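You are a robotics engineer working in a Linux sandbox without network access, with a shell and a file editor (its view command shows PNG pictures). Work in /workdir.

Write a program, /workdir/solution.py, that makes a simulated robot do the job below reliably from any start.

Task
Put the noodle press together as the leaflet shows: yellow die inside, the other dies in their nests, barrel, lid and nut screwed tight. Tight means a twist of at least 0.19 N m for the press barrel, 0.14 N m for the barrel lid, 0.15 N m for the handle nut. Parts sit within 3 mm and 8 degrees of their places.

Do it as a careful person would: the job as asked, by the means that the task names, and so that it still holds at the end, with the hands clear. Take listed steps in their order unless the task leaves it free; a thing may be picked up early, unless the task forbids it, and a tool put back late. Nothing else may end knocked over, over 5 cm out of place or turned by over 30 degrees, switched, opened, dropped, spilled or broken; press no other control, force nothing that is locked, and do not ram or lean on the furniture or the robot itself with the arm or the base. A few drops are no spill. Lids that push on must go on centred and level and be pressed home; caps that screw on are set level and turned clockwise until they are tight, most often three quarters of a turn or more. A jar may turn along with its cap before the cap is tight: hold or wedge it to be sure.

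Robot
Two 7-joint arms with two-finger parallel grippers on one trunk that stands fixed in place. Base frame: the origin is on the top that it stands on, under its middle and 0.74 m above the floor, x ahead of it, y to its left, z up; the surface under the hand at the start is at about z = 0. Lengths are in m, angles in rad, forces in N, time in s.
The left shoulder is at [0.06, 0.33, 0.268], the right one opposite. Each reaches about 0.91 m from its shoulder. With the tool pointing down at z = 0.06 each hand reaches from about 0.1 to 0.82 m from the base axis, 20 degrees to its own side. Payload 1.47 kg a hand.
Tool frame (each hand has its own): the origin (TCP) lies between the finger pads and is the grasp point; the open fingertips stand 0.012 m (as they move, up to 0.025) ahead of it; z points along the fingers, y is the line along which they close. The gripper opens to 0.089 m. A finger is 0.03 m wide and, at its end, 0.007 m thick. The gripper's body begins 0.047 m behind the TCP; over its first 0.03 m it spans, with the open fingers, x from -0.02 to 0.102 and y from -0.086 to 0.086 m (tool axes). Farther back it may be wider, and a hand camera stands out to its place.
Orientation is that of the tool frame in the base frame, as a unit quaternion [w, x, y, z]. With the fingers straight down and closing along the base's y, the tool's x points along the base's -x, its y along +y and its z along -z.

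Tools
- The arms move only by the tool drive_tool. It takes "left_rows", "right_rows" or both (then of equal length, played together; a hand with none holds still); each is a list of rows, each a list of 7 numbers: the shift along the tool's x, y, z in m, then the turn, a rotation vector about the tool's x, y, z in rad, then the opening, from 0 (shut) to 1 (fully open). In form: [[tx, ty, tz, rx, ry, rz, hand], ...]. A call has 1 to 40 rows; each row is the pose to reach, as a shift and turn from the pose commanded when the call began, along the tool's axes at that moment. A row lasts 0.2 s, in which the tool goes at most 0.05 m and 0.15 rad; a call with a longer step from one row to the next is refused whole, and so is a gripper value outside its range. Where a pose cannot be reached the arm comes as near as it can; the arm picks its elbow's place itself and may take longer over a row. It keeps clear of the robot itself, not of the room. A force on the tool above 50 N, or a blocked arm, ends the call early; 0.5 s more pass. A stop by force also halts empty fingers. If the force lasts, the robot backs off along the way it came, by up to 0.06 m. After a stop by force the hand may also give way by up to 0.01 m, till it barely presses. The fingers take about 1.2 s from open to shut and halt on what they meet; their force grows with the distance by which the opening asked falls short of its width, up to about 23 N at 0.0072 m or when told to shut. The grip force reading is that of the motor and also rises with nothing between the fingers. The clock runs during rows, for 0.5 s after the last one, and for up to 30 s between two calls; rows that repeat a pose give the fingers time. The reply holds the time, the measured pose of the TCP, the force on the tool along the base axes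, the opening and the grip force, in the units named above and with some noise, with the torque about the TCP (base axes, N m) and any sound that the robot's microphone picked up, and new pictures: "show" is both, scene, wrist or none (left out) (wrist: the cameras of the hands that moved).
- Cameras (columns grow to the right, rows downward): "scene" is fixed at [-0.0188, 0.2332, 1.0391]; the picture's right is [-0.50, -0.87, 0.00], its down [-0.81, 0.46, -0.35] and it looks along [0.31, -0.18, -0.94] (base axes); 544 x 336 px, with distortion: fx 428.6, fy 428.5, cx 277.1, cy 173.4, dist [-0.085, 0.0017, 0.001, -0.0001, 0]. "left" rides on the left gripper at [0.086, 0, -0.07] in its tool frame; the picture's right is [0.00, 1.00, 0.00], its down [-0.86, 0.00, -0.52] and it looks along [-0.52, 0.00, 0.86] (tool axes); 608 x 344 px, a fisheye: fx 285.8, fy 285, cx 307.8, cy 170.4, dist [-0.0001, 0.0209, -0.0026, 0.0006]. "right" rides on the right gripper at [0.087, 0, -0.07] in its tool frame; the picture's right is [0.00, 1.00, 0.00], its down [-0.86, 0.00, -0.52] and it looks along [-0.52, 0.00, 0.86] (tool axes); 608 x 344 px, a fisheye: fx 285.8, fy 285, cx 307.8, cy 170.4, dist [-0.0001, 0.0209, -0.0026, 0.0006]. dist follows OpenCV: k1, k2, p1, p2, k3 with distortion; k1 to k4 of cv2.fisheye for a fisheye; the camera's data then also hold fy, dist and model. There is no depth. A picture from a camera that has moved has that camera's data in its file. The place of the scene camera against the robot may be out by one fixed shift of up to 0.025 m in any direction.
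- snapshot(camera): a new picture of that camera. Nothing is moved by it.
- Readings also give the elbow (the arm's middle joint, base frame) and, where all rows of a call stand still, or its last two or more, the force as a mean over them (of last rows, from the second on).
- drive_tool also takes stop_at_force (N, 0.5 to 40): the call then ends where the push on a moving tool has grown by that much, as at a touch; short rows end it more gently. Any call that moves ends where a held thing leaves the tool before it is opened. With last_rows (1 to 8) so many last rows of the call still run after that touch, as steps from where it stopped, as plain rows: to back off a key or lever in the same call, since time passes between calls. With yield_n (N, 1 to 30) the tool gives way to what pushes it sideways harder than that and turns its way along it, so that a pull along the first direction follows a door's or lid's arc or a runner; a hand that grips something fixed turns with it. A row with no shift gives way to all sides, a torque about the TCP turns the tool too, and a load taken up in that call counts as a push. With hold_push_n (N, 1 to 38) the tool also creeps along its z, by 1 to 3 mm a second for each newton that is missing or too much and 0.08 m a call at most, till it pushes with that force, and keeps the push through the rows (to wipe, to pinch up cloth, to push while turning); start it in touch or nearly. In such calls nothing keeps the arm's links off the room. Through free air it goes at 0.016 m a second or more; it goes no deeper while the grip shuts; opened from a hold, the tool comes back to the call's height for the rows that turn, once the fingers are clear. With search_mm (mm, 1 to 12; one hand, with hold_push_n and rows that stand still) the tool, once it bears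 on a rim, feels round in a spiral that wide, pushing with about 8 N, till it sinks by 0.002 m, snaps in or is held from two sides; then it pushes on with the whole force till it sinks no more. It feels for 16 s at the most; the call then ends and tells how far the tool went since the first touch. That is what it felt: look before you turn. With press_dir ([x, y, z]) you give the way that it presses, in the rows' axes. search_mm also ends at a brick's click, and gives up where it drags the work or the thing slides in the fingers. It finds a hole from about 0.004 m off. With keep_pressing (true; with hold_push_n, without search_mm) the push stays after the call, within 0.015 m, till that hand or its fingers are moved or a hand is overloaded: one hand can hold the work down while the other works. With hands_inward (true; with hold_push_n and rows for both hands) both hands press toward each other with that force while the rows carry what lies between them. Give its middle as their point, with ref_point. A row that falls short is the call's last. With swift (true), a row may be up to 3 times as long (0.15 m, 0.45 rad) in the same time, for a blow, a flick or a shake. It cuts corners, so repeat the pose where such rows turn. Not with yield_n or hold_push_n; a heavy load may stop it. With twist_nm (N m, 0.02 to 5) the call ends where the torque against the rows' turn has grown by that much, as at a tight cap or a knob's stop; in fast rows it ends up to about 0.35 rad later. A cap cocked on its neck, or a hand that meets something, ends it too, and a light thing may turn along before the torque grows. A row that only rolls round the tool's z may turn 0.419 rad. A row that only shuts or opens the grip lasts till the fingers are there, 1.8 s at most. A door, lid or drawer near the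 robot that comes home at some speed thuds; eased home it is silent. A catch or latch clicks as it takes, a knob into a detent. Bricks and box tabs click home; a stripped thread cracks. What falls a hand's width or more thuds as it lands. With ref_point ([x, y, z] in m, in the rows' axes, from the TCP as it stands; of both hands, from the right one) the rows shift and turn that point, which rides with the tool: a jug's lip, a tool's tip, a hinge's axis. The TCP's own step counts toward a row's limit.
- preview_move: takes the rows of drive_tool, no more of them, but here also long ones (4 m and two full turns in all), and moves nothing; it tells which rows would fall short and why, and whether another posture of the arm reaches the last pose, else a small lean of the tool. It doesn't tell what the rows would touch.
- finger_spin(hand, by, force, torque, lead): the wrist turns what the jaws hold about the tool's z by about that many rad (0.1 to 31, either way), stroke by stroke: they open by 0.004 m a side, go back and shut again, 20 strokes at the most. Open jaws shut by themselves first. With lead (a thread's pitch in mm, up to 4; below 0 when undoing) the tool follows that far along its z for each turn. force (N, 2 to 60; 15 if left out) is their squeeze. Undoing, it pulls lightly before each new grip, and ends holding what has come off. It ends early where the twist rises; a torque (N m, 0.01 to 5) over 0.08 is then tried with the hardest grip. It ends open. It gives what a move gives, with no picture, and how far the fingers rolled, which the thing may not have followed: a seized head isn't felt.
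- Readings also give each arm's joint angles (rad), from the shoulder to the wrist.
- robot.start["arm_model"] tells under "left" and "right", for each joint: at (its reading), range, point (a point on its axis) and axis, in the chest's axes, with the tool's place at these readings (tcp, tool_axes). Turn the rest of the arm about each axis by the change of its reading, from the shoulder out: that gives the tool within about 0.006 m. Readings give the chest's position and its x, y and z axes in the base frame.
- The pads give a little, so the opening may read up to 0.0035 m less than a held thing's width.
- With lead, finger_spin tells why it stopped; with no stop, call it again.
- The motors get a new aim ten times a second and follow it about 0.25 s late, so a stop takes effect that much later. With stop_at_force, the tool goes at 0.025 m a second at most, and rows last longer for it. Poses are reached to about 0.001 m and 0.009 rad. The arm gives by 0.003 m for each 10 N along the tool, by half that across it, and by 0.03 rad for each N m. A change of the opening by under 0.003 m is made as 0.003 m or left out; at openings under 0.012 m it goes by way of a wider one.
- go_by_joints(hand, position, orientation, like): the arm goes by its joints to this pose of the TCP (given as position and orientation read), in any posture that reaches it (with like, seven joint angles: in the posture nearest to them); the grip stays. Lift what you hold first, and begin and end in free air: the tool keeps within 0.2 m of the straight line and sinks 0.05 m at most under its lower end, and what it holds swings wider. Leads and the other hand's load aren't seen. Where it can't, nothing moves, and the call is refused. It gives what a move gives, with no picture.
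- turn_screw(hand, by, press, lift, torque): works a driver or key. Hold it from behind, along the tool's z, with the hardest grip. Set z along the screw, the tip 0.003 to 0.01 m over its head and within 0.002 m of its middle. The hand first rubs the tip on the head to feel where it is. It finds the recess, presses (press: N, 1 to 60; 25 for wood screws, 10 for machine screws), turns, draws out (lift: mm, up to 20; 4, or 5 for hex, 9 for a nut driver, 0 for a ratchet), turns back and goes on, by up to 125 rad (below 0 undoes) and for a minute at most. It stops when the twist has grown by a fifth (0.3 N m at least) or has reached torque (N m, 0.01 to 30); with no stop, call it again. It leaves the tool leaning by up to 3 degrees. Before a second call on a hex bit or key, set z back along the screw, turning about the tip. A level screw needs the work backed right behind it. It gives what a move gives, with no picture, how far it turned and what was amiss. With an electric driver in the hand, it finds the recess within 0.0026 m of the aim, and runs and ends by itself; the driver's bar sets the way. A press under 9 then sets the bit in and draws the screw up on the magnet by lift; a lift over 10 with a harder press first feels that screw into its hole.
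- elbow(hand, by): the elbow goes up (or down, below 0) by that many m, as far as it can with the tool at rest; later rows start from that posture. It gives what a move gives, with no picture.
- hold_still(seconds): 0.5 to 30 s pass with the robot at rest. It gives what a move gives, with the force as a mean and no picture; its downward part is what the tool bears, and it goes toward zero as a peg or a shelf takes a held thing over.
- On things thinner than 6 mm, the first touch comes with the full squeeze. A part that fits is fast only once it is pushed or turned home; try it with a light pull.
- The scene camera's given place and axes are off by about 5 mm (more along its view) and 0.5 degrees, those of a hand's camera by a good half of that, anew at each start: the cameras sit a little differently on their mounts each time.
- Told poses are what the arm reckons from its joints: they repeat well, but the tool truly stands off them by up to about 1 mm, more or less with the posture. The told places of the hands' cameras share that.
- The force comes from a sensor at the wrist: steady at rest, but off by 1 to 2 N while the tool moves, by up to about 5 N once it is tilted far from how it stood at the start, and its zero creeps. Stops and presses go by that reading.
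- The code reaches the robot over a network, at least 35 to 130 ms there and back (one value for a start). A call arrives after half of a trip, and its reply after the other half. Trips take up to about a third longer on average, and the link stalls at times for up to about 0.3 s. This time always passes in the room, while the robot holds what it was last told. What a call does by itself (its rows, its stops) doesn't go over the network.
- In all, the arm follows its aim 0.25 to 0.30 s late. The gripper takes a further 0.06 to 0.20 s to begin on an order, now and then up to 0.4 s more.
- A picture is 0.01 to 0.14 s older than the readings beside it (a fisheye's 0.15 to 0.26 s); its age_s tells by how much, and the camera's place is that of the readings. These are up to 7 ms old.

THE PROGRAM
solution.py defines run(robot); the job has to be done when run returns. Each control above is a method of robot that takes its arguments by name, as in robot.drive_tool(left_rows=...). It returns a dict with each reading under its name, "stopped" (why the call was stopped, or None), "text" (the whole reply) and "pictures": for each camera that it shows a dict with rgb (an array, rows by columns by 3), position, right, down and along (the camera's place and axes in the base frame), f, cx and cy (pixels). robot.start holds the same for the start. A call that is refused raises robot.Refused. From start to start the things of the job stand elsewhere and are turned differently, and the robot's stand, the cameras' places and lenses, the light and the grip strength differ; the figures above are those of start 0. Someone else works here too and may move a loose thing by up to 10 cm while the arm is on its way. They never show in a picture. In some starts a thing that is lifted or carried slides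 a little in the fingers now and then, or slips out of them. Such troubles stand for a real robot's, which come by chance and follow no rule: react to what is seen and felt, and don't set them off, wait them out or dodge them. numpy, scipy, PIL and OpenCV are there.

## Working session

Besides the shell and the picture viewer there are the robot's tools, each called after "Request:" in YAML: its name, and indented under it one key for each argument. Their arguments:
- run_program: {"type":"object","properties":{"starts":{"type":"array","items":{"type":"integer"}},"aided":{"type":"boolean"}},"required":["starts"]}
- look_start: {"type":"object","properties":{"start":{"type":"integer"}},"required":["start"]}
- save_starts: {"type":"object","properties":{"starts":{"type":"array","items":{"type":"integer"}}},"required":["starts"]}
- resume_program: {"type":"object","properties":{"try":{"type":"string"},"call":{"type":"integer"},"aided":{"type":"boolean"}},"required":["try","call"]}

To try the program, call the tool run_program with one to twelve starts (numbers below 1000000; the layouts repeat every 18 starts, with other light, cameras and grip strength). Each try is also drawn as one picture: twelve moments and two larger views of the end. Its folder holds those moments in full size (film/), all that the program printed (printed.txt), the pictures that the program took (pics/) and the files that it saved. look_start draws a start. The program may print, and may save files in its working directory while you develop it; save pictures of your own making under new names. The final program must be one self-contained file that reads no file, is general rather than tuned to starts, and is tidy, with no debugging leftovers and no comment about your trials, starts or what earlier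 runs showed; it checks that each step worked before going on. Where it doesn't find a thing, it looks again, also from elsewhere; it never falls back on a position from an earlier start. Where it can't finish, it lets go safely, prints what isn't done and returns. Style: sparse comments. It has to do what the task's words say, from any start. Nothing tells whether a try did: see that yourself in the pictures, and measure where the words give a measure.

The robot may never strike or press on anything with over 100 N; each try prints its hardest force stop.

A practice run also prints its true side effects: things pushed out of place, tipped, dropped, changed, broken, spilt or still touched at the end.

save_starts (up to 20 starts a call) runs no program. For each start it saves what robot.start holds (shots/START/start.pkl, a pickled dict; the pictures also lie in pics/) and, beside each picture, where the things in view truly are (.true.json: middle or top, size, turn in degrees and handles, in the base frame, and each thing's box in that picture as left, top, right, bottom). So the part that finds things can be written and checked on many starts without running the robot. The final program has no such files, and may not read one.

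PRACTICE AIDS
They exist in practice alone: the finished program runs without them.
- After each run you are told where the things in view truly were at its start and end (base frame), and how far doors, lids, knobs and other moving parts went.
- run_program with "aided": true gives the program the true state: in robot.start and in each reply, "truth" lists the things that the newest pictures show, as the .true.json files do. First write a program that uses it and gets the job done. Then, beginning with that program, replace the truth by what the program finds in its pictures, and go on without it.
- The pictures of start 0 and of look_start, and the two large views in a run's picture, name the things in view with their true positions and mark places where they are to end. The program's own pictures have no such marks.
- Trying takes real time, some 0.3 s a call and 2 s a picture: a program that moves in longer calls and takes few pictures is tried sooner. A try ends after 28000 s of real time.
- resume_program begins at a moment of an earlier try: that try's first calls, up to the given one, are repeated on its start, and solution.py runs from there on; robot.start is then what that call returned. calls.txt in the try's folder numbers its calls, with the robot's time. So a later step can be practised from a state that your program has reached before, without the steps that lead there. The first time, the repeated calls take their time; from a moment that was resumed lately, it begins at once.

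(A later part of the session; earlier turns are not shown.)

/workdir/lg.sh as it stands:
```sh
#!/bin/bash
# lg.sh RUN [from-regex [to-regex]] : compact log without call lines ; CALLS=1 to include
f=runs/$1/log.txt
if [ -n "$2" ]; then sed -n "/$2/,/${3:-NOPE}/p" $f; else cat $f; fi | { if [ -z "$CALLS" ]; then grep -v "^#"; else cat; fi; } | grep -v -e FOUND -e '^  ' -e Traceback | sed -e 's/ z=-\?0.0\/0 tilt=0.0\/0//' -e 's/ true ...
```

```bash
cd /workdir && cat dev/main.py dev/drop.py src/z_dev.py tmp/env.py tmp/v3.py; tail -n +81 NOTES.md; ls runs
```

```text
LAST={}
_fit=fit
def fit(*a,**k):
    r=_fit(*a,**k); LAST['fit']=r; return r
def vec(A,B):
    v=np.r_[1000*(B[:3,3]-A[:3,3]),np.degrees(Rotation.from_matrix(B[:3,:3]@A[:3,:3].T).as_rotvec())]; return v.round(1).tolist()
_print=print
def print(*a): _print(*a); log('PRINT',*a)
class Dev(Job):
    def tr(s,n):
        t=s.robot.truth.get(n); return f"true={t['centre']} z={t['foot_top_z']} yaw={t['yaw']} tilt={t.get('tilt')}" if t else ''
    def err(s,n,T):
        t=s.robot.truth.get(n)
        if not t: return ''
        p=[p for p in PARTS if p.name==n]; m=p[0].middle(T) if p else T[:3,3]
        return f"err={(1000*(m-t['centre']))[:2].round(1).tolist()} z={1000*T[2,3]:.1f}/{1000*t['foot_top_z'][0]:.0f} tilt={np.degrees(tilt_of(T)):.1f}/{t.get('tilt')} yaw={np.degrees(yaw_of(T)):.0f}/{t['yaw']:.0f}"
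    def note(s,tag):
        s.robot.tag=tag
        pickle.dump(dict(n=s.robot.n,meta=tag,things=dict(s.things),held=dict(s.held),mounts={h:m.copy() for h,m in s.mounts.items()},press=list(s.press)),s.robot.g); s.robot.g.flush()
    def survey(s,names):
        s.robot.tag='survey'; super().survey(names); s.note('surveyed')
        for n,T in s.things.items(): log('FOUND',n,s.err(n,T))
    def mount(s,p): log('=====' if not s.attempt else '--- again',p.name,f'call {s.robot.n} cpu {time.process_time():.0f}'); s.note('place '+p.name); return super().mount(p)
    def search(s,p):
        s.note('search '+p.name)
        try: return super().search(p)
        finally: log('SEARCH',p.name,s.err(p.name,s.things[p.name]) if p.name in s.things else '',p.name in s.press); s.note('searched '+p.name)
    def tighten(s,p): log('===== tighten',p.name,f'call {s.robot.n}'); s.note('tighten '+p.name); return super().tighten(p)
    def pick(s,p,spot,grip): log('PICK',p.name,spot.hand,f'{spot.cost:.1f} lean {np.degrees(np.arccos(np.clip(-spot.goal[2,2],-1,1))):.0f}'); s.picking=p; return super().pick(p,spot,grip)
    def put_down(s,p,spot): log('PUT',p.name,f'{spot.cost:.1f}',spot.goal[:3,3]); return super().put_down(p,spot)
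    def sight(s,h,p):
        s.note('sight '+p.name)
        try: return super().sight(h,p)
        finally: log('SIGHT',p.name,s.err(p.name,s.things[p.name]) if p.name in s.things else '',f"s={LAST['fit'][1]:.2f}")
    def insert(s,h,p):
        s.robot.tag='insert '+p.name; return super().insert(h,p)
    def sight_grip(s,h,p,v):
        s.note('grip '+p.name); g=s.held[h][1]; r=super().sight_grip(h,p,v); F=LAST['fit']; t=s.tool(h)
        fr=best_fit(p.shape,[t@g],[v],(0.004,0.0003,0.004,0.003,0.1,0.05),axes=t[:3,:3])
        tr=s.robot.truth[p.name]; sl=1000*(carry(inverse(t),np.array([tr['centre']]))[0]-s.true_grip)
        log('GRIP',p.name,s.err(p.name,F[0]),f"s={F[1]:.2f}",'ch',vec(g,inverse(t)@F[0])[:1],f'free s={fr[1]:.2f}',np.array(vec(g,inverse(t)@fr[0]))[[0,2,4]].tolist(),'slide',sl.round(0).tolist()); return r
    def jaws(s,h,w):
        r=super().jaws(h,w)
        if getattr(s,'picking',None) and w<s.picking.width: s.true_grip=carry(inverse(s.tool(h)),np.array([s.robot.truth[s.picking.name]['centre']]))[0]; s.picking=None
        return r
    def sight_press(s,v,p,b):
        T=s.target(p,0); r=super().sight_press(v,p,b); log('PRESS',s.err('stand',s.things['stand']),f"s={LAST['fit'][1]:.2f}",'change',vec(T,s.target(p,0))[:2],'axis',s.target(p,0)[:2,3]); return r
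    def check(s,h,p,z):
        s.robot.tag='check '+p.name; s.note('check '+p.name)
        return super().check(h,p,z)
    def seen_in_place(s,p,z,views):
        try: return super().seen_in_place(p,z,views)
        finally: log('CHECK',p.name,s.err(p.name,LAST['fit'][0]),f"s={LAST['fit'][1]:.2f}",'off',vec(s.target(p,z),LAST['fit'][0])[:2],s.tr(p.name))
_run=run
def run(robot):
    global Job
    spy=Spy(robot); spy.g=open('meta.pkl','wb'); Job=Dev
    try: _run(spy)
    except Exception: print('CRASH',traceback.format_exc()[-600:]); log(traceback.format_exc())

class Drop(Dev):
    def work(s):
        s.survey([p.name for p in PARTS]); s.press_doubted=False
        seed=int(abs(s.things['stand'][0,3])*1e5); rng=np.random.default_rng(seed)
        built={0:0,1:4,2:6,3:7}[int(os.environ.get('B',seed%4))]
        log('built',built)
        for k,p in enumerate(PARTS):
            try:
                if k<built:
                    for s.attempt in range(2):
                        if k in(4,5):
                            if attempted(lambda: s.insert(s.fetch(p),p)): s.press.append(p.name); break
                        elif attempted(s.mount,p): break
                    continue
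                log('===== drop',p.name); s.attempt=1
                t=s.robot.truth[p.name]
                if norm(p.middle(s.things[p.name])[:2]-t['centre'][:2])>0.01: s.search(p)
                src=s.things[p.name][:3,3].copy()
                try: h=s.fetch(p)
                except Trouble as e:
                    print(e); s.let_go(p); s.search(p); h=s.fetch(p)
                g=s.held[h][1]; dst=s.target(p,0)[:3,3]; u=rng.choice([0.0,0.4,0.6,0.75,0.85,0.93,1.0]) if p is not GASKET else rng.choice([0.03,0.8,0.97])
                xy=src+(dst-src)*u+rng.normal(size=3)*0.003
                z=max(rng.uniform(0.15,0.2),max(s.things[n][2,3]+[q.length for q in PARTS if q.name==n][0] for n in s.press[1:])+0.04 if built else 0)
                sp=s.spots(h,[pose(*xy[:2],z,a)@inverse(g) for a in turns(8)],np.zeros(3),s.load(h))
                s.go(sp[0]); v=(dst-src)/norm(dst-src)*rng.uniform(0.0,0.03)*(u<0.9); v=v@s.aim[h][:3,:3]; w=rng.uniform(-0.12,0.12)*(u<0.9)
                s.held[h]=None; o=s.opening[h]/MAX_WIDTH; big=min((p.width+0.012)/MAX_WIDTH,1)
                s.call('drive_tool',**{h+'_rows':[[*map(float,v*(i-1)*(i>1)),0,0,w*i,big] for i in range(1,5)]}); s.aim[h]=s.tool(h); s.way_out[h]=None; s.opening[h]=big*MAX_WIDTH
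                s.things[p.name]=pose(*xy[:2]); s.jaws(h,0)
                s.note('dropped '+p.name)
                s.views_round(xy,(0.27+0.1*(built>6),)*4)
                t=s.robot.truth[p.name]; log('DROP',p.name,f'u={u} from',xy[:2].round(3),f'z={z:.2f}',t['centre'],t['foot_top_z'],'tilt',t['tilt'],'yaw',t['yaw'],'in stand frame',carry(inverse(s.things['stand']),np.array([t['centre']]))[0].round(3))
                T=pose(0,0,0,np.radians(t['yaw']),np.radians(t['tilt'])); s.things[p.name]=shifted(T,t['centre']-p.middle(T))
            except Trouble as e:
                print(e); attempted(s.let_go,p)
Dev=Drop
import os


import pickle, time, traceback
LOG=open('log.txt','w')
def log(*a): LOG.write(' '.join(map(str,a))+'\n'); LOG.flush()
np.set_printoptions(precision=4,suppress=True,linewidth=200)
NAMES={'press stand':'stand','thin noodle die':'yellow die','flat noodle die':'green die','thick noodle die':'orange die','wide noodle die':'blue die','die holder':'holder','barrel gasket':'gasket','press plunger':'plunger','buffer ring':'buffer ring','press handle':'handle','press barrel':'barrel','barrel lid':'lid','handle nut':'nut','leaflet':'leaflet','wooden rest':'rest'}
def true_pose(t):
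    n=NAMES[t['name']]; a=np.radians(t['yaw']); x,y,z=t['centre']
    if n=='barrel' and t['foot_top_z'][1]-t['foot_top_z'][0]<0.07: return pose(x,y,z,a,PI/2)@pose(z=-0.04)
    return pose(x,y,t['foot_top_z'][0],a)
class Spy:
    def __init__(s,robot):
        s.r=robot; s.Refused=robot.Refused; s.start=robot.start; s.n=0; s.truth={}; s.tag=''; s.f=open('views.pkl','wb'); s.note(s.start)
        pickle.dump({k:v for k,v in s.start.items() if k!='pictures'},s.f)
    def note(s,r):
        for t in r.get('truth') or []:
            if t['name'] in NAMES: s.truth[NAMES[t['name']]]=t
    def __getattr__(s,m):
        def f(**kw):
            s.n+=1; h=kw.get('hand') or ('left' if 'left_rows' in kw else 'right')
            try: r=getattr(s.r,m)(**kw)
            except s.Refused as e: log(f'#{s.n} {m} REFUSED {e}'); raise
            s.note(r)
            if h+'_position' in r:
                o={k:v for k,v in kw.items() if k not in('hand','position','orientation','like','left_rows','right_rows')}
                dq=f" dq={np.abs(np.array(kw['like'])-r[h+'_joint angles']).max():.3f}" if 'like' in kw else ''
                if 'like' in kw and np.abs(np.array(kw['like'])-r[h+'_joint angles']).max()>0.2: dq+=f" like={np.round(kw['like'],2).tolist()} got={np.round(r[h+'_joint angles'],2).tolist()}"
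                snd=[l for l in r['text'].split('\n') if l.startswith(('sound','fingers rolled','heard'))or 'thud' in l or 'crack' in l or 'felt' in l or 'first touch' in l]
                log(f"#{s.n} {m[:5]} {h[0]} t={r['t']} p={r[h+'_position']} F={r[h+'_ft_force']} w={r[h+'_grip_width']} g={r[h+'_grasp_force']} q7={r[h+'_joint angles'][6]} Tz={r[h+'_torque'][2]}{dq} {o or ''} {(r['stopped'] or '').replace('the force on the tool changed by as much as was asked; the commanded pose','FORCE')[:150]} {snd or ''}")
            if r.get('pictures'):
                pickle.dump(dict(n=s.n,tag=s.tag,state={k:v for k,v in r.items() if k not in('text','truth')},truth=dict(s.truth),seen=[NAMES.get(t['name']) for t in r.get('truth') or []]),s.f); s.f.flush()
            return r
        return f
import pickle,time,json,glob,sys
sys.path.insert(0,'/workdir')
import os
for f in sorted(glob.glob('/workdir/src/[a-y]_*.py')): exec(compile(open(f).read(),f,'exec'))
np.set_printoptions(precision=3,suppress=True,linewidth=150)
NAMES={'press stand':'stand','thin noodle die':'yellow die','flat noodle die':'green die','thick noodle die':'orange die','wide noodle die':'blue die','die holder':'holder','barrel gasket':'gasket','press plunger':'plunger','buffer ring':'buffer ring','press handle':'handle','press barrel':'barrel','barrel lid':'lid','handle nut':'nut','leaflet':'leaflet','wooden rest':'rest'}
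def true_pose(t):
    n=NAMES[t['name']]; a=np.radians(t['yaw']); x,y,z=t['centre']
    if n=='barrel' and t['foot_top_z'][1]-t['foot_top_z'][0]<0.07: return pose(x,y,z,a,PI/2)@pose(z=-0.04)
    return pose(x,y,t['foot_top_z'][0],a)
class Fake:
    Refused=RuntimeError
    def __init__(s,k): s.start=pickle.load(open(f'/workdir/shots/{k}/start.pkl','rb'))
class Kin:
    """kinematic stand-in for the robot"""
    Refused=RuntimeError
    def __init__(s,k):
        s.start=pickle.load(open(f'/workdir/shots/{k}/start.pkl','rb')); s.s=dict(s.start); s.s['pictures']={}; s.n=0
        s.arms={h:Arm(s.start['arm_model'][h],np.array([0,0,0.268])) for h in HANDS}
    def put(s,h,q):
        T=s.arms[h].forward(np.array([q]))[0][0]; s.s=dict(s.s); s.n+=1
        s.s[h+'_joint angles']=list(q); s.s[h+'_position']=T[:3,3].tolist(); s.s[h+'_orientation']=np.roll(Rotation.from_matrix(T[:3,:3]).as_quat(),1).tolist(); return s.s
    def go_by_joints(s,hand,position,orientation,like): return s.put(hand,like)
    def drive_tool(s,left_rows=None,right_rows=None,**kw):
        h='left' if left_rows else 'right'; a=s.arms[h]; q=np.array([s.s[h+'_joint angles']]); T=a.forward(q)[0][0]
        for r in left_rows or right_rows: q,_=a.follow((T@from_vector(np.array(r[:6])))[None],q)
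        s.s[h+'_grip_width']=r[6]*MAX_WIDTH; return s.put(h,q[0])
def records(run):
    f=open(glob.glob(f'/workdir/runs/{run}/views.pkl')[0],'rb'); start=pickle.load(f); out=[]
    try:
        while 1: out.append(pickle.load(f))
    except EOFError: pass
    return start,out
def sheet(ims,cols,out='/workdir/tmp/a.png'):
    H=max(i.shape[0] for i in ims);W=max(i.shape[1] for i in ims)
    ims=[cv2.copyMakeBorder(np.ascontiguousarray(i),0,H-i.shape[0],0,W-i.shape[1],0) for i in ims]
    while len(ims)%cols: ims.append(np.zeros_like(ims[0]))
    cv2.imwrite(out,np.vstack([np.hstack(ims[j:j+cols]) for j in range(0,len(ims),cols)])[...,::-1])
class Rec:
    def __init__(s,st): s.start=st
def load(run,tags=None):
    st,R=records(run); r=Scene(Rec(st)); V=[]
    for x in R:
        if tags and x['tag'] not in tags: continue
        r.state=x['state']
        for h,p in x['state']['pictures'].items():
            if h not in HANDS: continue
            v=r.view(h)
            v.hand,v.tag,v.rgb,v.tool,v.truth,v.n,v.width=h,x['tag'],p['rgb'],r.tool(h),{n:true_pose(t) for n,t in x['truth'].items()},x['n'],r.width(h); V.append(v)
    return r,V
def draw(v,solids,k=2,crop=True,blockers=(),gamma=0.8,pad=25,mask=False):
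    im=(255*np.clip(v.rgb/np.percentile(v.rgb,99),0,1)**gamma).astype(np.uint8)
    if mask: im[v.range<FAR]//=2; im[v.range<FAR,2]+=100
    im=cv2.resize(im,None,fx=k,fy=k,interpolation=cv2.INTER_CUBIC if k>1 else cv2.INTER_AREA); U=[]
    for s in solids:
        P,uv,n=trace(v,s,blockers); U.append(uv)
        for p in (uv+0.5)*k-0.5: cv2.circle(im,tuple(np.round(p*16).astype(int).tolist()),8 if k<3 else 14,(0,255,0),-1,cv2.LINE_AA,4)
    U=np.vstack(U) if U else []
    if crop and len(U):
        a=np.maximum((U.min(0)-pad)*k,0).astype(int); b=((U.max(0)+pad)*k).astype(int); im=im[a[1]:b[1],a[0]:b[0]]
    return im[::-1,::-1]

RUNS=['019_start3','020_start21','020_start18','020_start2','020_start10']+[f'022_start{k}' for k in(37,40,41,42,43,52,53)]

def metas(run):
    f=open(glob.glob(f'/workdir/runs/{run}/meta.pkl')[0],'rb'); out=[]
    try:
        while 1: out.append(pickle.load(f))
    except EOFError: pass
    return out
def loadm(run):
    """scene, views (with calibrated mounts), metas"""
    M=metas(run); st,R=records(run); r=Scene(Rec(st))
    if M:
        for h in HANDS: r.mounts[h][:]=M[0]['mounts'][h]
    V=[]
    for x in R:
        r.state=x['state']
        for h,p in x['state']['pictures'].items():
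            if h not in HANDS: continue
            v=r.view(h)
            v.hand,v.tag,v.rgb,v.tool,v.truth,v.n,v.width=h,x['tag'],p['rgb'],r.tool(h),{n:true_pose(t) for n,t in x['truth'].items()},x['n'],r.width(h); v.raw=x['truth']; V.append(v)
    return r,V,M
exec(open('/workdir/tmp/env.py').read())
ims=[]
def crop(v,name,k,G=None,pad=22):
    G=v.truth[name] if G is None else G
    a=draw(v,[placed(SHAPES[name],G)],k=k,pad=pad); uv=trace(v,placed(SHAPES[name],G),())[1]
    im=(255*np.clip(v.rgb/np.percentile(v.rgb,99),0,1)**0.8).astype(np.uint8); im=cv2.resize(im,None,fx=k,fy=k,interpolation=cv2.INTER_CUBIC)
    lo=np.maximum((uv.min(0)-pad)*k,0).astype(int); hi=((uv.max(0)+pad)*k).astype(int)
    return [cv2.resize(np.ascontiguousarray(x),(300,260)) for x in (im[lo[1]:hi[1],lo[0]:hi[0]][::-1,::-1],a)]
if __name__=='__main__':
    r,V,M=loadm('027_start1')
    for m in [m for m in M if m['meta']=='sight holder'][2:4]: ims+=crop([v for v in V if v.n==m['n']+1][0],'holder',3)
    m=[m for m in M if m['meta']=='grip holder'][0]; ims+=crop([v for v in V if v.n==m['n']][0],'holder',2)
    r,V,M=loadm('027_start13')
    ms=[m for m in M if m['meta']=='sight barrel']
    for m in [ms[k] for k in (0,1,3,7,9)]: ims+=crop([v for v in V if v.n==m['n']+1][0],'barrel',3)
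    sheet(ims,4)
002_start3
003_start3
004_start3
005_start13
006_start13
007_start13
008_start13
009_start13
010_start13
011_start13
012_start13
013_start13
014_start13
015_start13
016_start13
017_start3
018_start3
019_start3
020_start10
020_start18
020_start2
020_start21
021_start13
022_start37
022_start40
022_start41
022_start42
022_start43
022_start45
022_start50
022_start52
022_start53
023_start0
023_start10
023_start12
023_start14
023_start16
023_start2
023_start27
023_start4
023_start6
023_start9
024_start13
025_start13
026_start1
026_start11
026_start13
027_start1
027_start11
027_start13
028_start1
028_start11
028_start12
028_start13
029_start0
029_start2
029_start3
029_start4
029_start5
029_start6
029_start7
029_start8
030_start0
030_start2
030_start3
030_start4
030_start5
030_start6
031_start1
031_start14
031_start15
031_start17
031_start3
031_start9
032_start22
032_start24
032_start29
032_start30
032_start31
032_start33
```

```bash
cd /workdir && for r in 22 29 30 31 33 24; do echo "== $r"; grep -e 'FOUND nut' -e 'FOUND buffer' -e 'FOUND yellow' -e built runs/032_start$r/log.txt | cut -c1-140; grep -c FOUND runs/032_start$r/log.txt; done; for r in 22 29 30 31 33 24; do echo "== $r"; grep DROP runs/032_start$r/log.txt | cut -c1-200; done
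```

```text
== 22
FOUND yellow die err=[-2.3, 0.1] z=0.0/0 tilt=0.0/0 yaw=0/47
FOUND nut err=[-0.1, -0.7] z=-0.0/0 tilt=0.0/0 yaw=-4/60
built 7
13
== 29
FOUND yellow die err=[-0.3, -1.4] z=-0.0/0 tilt=0.0/0 yaw=1/44
FOUND nut err=[-0.8, 0.7] z=-0.0/0 tilt=0.0/0 yaw=1/-80
built 0
14
== 30
FOUND yellow die err=[-0.4, 1.0] z=0.0/0 tilt=0.0/0 yaw=4/-143
FOUND buffer ring err=[-0.0, -1.5] z=0.0/0 tilt=0.0/0 yaw=-0/28
FOUND nut err=[0.3, 0.4] z=0.0/0 tilt=0.0/0 yaw=-1/106
built 4
15
== 31
FOUND yellow die err=[-0.9, 1.5] z=0.0/0 tilt=0.0/0 yaw=-5/163
FOUND buffer ring err=[-1.5, -0.5] z=0.0/0 tilt=0.0/0 yaw=-5/55
FOUND nut err=[-0.3, -0.8] z=0.0/0 tilt=0.0/0 yaw=1/-81
built 0
15
== 33
FOUND yellow die err=[0.2, 0.8] z=0.0/0 tilt=0.0/0 yaw=1/14
FOUND buffer ring err=[0.8, -1.5] z=0.0/0 tilt=0.0/0 yaw=-10/8
FOUND nut err=[-0.9, -1.3] z=-0.0/0 tilt=0.0/0 yaw=1/-137
built 6
15
== 24
FOUND yellow die err=[-0.5, -0.2] z=-0.0/0 tilt=0.0/0 yaw=-0/-178
FOUND buffer ring err=[-0.7, 0.1] z=0.0/0 tilt=0.0/0 yaw=-10/-177
FOUND nut err=[-1.2, 0.1] z=-0.0/0 tilt=0.0/0 yaw=3/-13
built 6
15
== 22
DROP plunger u=0.0 from [ 0.249 -0.562] z=0.21 [0.249, -0.565, 0.066] [0.0, 0.133] tilt 0 yaw -132.0 in stand frame [ 0.131 -0.4    0.066]
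DROP lid u=0.6 from [ 0.24  -0.194] z=0.21 [0.242, -0.21, 0.025] [0.009, 0.041] tilt 13 yaw -92.0 in stand frame [ 0.008 -0.067  0.025]
== 29
DROP green die u=0.85 from [ 0.366 -0.101] z=0.19 [0.421, -0.152, 0.02] [0.015, 0.024] tilt 0 yaw -121.0 in stand frame [ 0.016 -0.05   0.02 ]
DROP orange die u=0.75 from [ 0.432 -0.099] z=0.17 [0.464, -0.144, 0.022] [0.009, 0.036] tilt 161 yaw -68.0 in stand frame [ 0.059 -0.046  0.022]
DROP blue die u=0.75 from [ 0.46  -0.089] z=0.17 [0.511, -0.126, 0.013] [-0.002, 0.029] tilt 22 yaw -2.0 in stand frame [ 0.107 -0.031  0.013]
DROP holder u=0.85 from [ 0.358 -0.027] z=0.16 [0.395, 0.105, 0.015] [0.0, 0.03] tilt 0 yaw 16.0 in stand frame [0.009 0.208 0.015]
DROP yellow die u=0.0 from [ 0.204 -0.041] z=0.15 [0.207, -0.036, 0.005] [0.0, 0.009] tilt 0 yaw -136.0 in stand frame [-0.189  0.081  0.005]
DROP gasket u=0.97 from [ 0.391 -0.058] z=0.18 [0.399, -0.053, 0.073] [0.07, 0.075] tilt 0 yaw -48.0 in stand frame [0.001 0.05  0.073]
DROP barrel u=0.0 from [ 0.397 -0.408] z=0.15 [0.285, -0.391, 0.028] [-0.005, 0.06] tilt 90 yaw -97.0 in stand frame [-0.138 -0.279  0.028]
DROP plunger u=0.75 from [ 0.368 -0.193] z=0.15 [0.427, -0.286, 0.013] [-0.022, 0.049] tilt 99 yaw 79.0 in stand frame [ 0.012 -0.184  0.013]
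DROP lid u=0.93 from [ 0.406 -0.104] z=0.16 [0.397, -0.166, 0.033] [0.024, 0.042] tilt 180 yaw -83.0 in stand frame [-0.009 -0.063  0.033]
== 30
DROP yellow die u=0.4 from [ 0.339 -0.049] z=0.16 [0.337, -0.051, 0.005] [0.0, 0.009] tilt 0 yaw 36.0 in stand frame [0.15  0.046 0.005]
DROP gasket u=0.03 from [0.345 0.144] z=0.19 [0.288, 0.035, 0.003] [0.0, 0.005] tilt 180 yaw -163.0 in stand frame [0.24  0.09  0.003]
DROP barrel u=1.0 from [ 0.354 -0.201] z=0.19 [0.356, -0.2, 0.134] [0.094, 0.174] tilt 0 yaw 91.0 in stand frame [0.001 0.037 0.134]
DROP plunger u=0.85 from [ 0.354 -0.277] z=0.19 [0.376, -0.408, 0.013] [-0.023, 0.049] tilt 99 yaw -37.0 in stand frame [-0.208  0.031  0.013]
DROP lid u=0.0 from [ 0.22  -0.454] z=0.20 [0.22, -0.454, 0.009] [0.0, 0.018] tilt 0 yaw -2.0 in stand frame [-0.244  0.19   0.009]
DROP buffer ring u=0.6 from [ 0.417 -0.361] z=0.16 [0.468, -0.405, 0.006] [0.0, 0.012] tilt 180 yaw -10.0 in stand frame [-0.211 -0.061  0.006]
DROP handle u=1.0 from [ 0.362 -0.198] z=0.18 [0.362, -0.198, 0.239] [0.231, 0.248] tilt 1 yaw 157.0 in stand frame [0.002 0.031 0.239]
== 31
DROP green die u=0.85 from [0.338 0.102] z=0.17 [0.296, 0.268, 0.005] [0.0, 0.009] tilt 0 yaw 111.0 in stand frame [-0.262 -0.028  0.005]
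DROP orange die u=1.0 from [0.362 0.017] z=0.19 [0.278, -0.141, 0.005] [0.0, 0.009] tilt 0 yaw 108.0 in stand frame [ 0.118 -0.181  0.005]
DROP blue die u=0.4 from [0.411 0.109] z=0.15 [0.303, 0.23, 0.01] [-0.001, 0.021] tilt 13 yaw -86.0 in stand frame [-0.224 -0.034  0.01 ]
DROP holder u=0.4 from [0.336 0.349] z=0.19 [0.334, 0.344, 0.015] [0.0, 0.03] tilt 0 yaw 93.0 in stand frame [-0.321  0.033  0.015]
DROP yellow die u=0.4 from [0.32  0.101] z=0.19 [0.218, 0.304, 0.005] [0.0, 0.009] tilt 0 yaw -19.0 in stand frame [-0.322 -0.09   0.005]
DROP gasket u=0.03 from [0.445 0.428] z=0.17 [0.444, 0.429, 0.017] [0.014, 0.019] tilt 0 yaw 98.0 in stand frame [-0.365  0.164  0.017]
DROP barrel u=0.6 from [ 0.437 -0.047] z=0.19 [0.48, -0.125, 0.028] [-0.009, 0.064] tilt 90 yaw -159.0 in stand frame [0.17  0.015 0.028]
DROP plunger u=0.85 from [ 0.465 -0.005] z=0.19 [0.537, -0.14, 0.013] [-0.019, 0.046] tilt 99 yaw 101.0 in stand frame [0.203 0.064 0.013]
DROP lid u=0.0 from [ 0.226 -0.141] z=0.16 [0.222, -0.142, 0.009] [0.0, 0.018] tilt 0 yaw -129.0 in stand frame [ 0.101 -0.234  0.009]
DROP buffer ring u=0.4 from [ 0.325 -0.01 ] z=0.15 [0.293, -0.01, 0.006] [0.0, 0.012] tilt 180 yaw -92.0 in stand frame [-0.    -0.123  0.006]
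DROP handle u=0.6 from [ 0.441 -0.131] z=0.19 [0.503, -0.117, 0.012] [0.0, 0.024] tilt 90 yaw -60.0 in stand frame [0.17  0.04  0.012]
DROP nut u=0.6 from [ 0.367 -0.069] z=0.18 [0.364, -0.074, 0.022] [0.009, 0.035] tilt 19 yaw -146.0 in stand frame [ 0.083 -0.077  0.022]
== 33
DROP barrel u=0.85 from [ 0.373 -0.095] z=0.17 [0.369, -0.172, 0.028] [-0.011, 0.066] tilt 90 yaw -175.0 in stand frame [-0.006  0.169  0.028]
DROP plunger u=0.85 from [ 0.331 -0.056] z=0.19 [0.157, -0.249, 0.013] [-0.026, 0.052] tilt 99 yaw -17.0 in stand frame [0.209 0.237 0.013]
DROP lid u=0.6 from [ 0.279 -0.017] z=0.20 [0.081, 0.021, 0.009] [0.0, 0.018] tilt 180 yaw 11.0 in stand frame [ 0.274 -0.036  0.009]
DROP handle u=0.75 from [ 0.345 -0.11 ] z=0.19 [0.064, -0.213, 0.008] [0.0, 0.016] tilt 0 yaw 121.0 in stand frame [0.301 0.197 0.008]
DROP nut u=0.6 from [ 0.351 -0.121] z=0.17 [0.331, -0.155, 0.012] [-0.004, 0.029] tilt 90 yaw 25.0 in stand frame [0.032 0.151 0.012]
== 24
DROP plunger u=0.75 from [ 0.437 -0.179] z=0.16 [0.498, -0.19, 0.019] [-0.027, 0.064] tilt 104 yaw -127.0 in stand frame [ 0.102 -0.019  0.019]
DROP lid u=0.85 from [ 0.385 -0.126] z=0.19 [0.355, -0.14, 0.029] [0.015, 0.043] tilt 172 yaw 35.0 in stand frame [-0.049 -0.016  0.029]
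DROP buffer ring u=0.0 from [ 0.212 -0.189] z=0.20 [0.204, -0.195, 0.006] [0.0, 0.012] tilt 0 yaw -82.0 in stand frame [-0.176 -0.115  0.006]
DROP nut u=1.0 from [ 0.419 -0.109] z=0.17 [0.419, -0.108, 0.09] [0.081, 0.098] tilt 0 yaw -104.0 in stand frame [0.002 0.034 0.09 ]
```

```bash
cd /workdir && for r in 30 31; do echo "== $r"; ./lg.sh 032_start$r 'drop nut' | head -20; done; echo == 33; ./lg.sh 032_start33 'drop buffer' 'drop handle' | head -20; echo == 22;  ./lg.sh 032_start22 '== yellow' '== gasket' | head -30; grep FOUND runs/032_start22/log.txt | cut -c1-30 | tr '\n' ' '; echo; CALLS=1 ./lg.sh 032_start22 | grep -B3 'left out' | cut -c1-400;  grep -B3 'left out' runs/032_start29/log.txt | cut -c1-400
```

```text
== 30
===== drop nut
PICK nut right 1.0 lean 22
SIGHT nut err=[0.7,-0.4] yaw=-1/106 s=0.72
SIGHT nut err=[0.5,-0.4] yaw=-1/106 s=0.63
PUT nut 0.3 [ 0.4875 -0.599   0.0379]
PICK nut right 0.4 lean 0
SIGHT nut err=[0.9,-0.6] yaw=45/152 s=0.72
SIGHT nut err=[0.9,-0.3] yaw=45/152 s=0.72
PUT nut 0.2 [ 0.49   -0.6     0.0349]
PICK nut right 0.4 lean 0
SIGHT nut err=[0.3,-0.9] yaw=112/-140 s=0.66
SIGHT nut err=[-42.7,-61.9] yaw=112/-140 s=0.08
PRINT the fingers did not close on the nut
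SEARCH nut err=[0.9,-1.1] yaw=3/-140 False
PICK nut right 0.5 lean 0
SIGHT nut err=[0.8,-0.8] yaw=3/-140 s=0.63
SIGHT nut err=[0.9,-0.4] yaw=3/-140 s=0.70
PUT nut 0.2 [ 0.52   -0.57    0.0349]
PICK nut right 0.4 lean 0
SIGHT nut err=[0.4,-1.0] yaw=-135/82 s=0.68
== 31
===== drop nut
PICK nut left 0.4 lean 0
SIGHT nut err=[-0.2,0.6] yaw=1/-81 s=0.74
SIGHT nut err=[-61.2,64.6] yaw=1/-81 s=0.15
PRINT the fingers did not close on the nut
SEARCH nut err=[-0.5,0.8] yaw=8/-81 False
PICK nut left 0.4 lean 0
SIGHT nut err=[-0.1,0.2] yaw=8/-81 s=0.78
SIGHT nut err=[0.4,0.1] yaw=8/-81 s=0.73
DROP nut u=0.6 from [ 0.367 -0.069] z=0.18 [0.364,-0.074,0.022] [0.009,0.035] tilt 19 yaw -146.0 in stand frame [ 0.083 -0.077  0.022]
PRINT not done: green die,orange die,blue die,holder,yellow die,gasket,barrel,plunger,lid,buffer ring,handle,nut
== 33
===== drop buffer ring
PICK buffer ring left 1.7 lean 0
SIGHT buffer ring err=[0.7,0.5] yaw=-10/12 s=0.45
SIGHT buffer ring err=[0.2,1.1] yaw=-10/12 s=0.47
PRINT the fingers met something on the way to the buffer ring
SEARCH buffer ring err=[0.2,1.1] yaw=-10/12 False
PRINT the buffer ring is not to be seen
===== drop handle
== 22
FOUND leaflet err=[0.9, 0.6] z FOUND stand err=[1.2, 0.6] z=- FOUND green die err=[-1.5, -0. FOUND orange die err=[-1.2, 0. FOUND blue die err=[-0.9, 0.2] FOUND holder err=[-1.2, -0.3]  FOUND yellow die err=[-2.3, 0. FOUND gasket err=[-0.9, -0.0]  FOUND barrel err=[-0.2, 0.2] z FOUND plunger err=[-2.0, -0.1] FOUND lid err=[-1.3, -0.5] z=- FOUND nut err=[-0.1, -0.7] z=- FOUND rest err=[-0.4, 0.5] z=- 
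#103 drive r t=222.4 p=[0.0682,-0.7646,0.33] F=[0.3,-0.3,0.6] w=0.0 g=19.3 q7=-1.777 Tz=0.03 {'show': 'wrist'}  
#104 go_by r t=224.9 p=[0.2203,-0.5666,0.4276] F=[0.0,-0.2,0.5] w=0.0 g=19.4 q7=-1.14 Tz=0.02 dq=0.026   
#105 go_by r t=232.9 p=[0.1921,-0.3792,0.4296] F=[0.2,-0.6,0.6] w=0.0 g=19.7 q7=2.374 Tz=0.05 dq=3.341 like=[-0.64,-1.33,-0.04,2.36,0.18,1.77,-0.53] got=[-0.87,-0.82,0.0,
PRINT a viewpoint was left out: the right arm left its way (None)
#101 drive r t=211.8 p=[0.0784, -0.7707, 0.3297] F=[0.4, -0.3, 0.2] w=0.0 g=21.2 q7=-1.754 Tz=0.01 {'show': 'wrist'}  
#102 go_by r t=213.6 p=[0.2312, -0.5708, 0.425] F=[0.4, -0.6, -0.2] w=0.0 g=21.6 q7=-1.117 Tz=0.02 dq=0.019   
#103 go_by r t=215.0 p=[0.2038, -0.386, 0.43] F=[0.4, -0.4, 0.4] w=0.0 g=21.7 q7=-0.782 Tz=0.01 dq=0.379 like=[-0.61, -1.29, -0.04, 2.36, 0.17, 1.72, -0.5] got=[-0.98, -1.28, 0.02, 2.34, 0.34, 1.81, -0.78]   
PRINT a viewpoint was left out: the right arm left its way (None)
```

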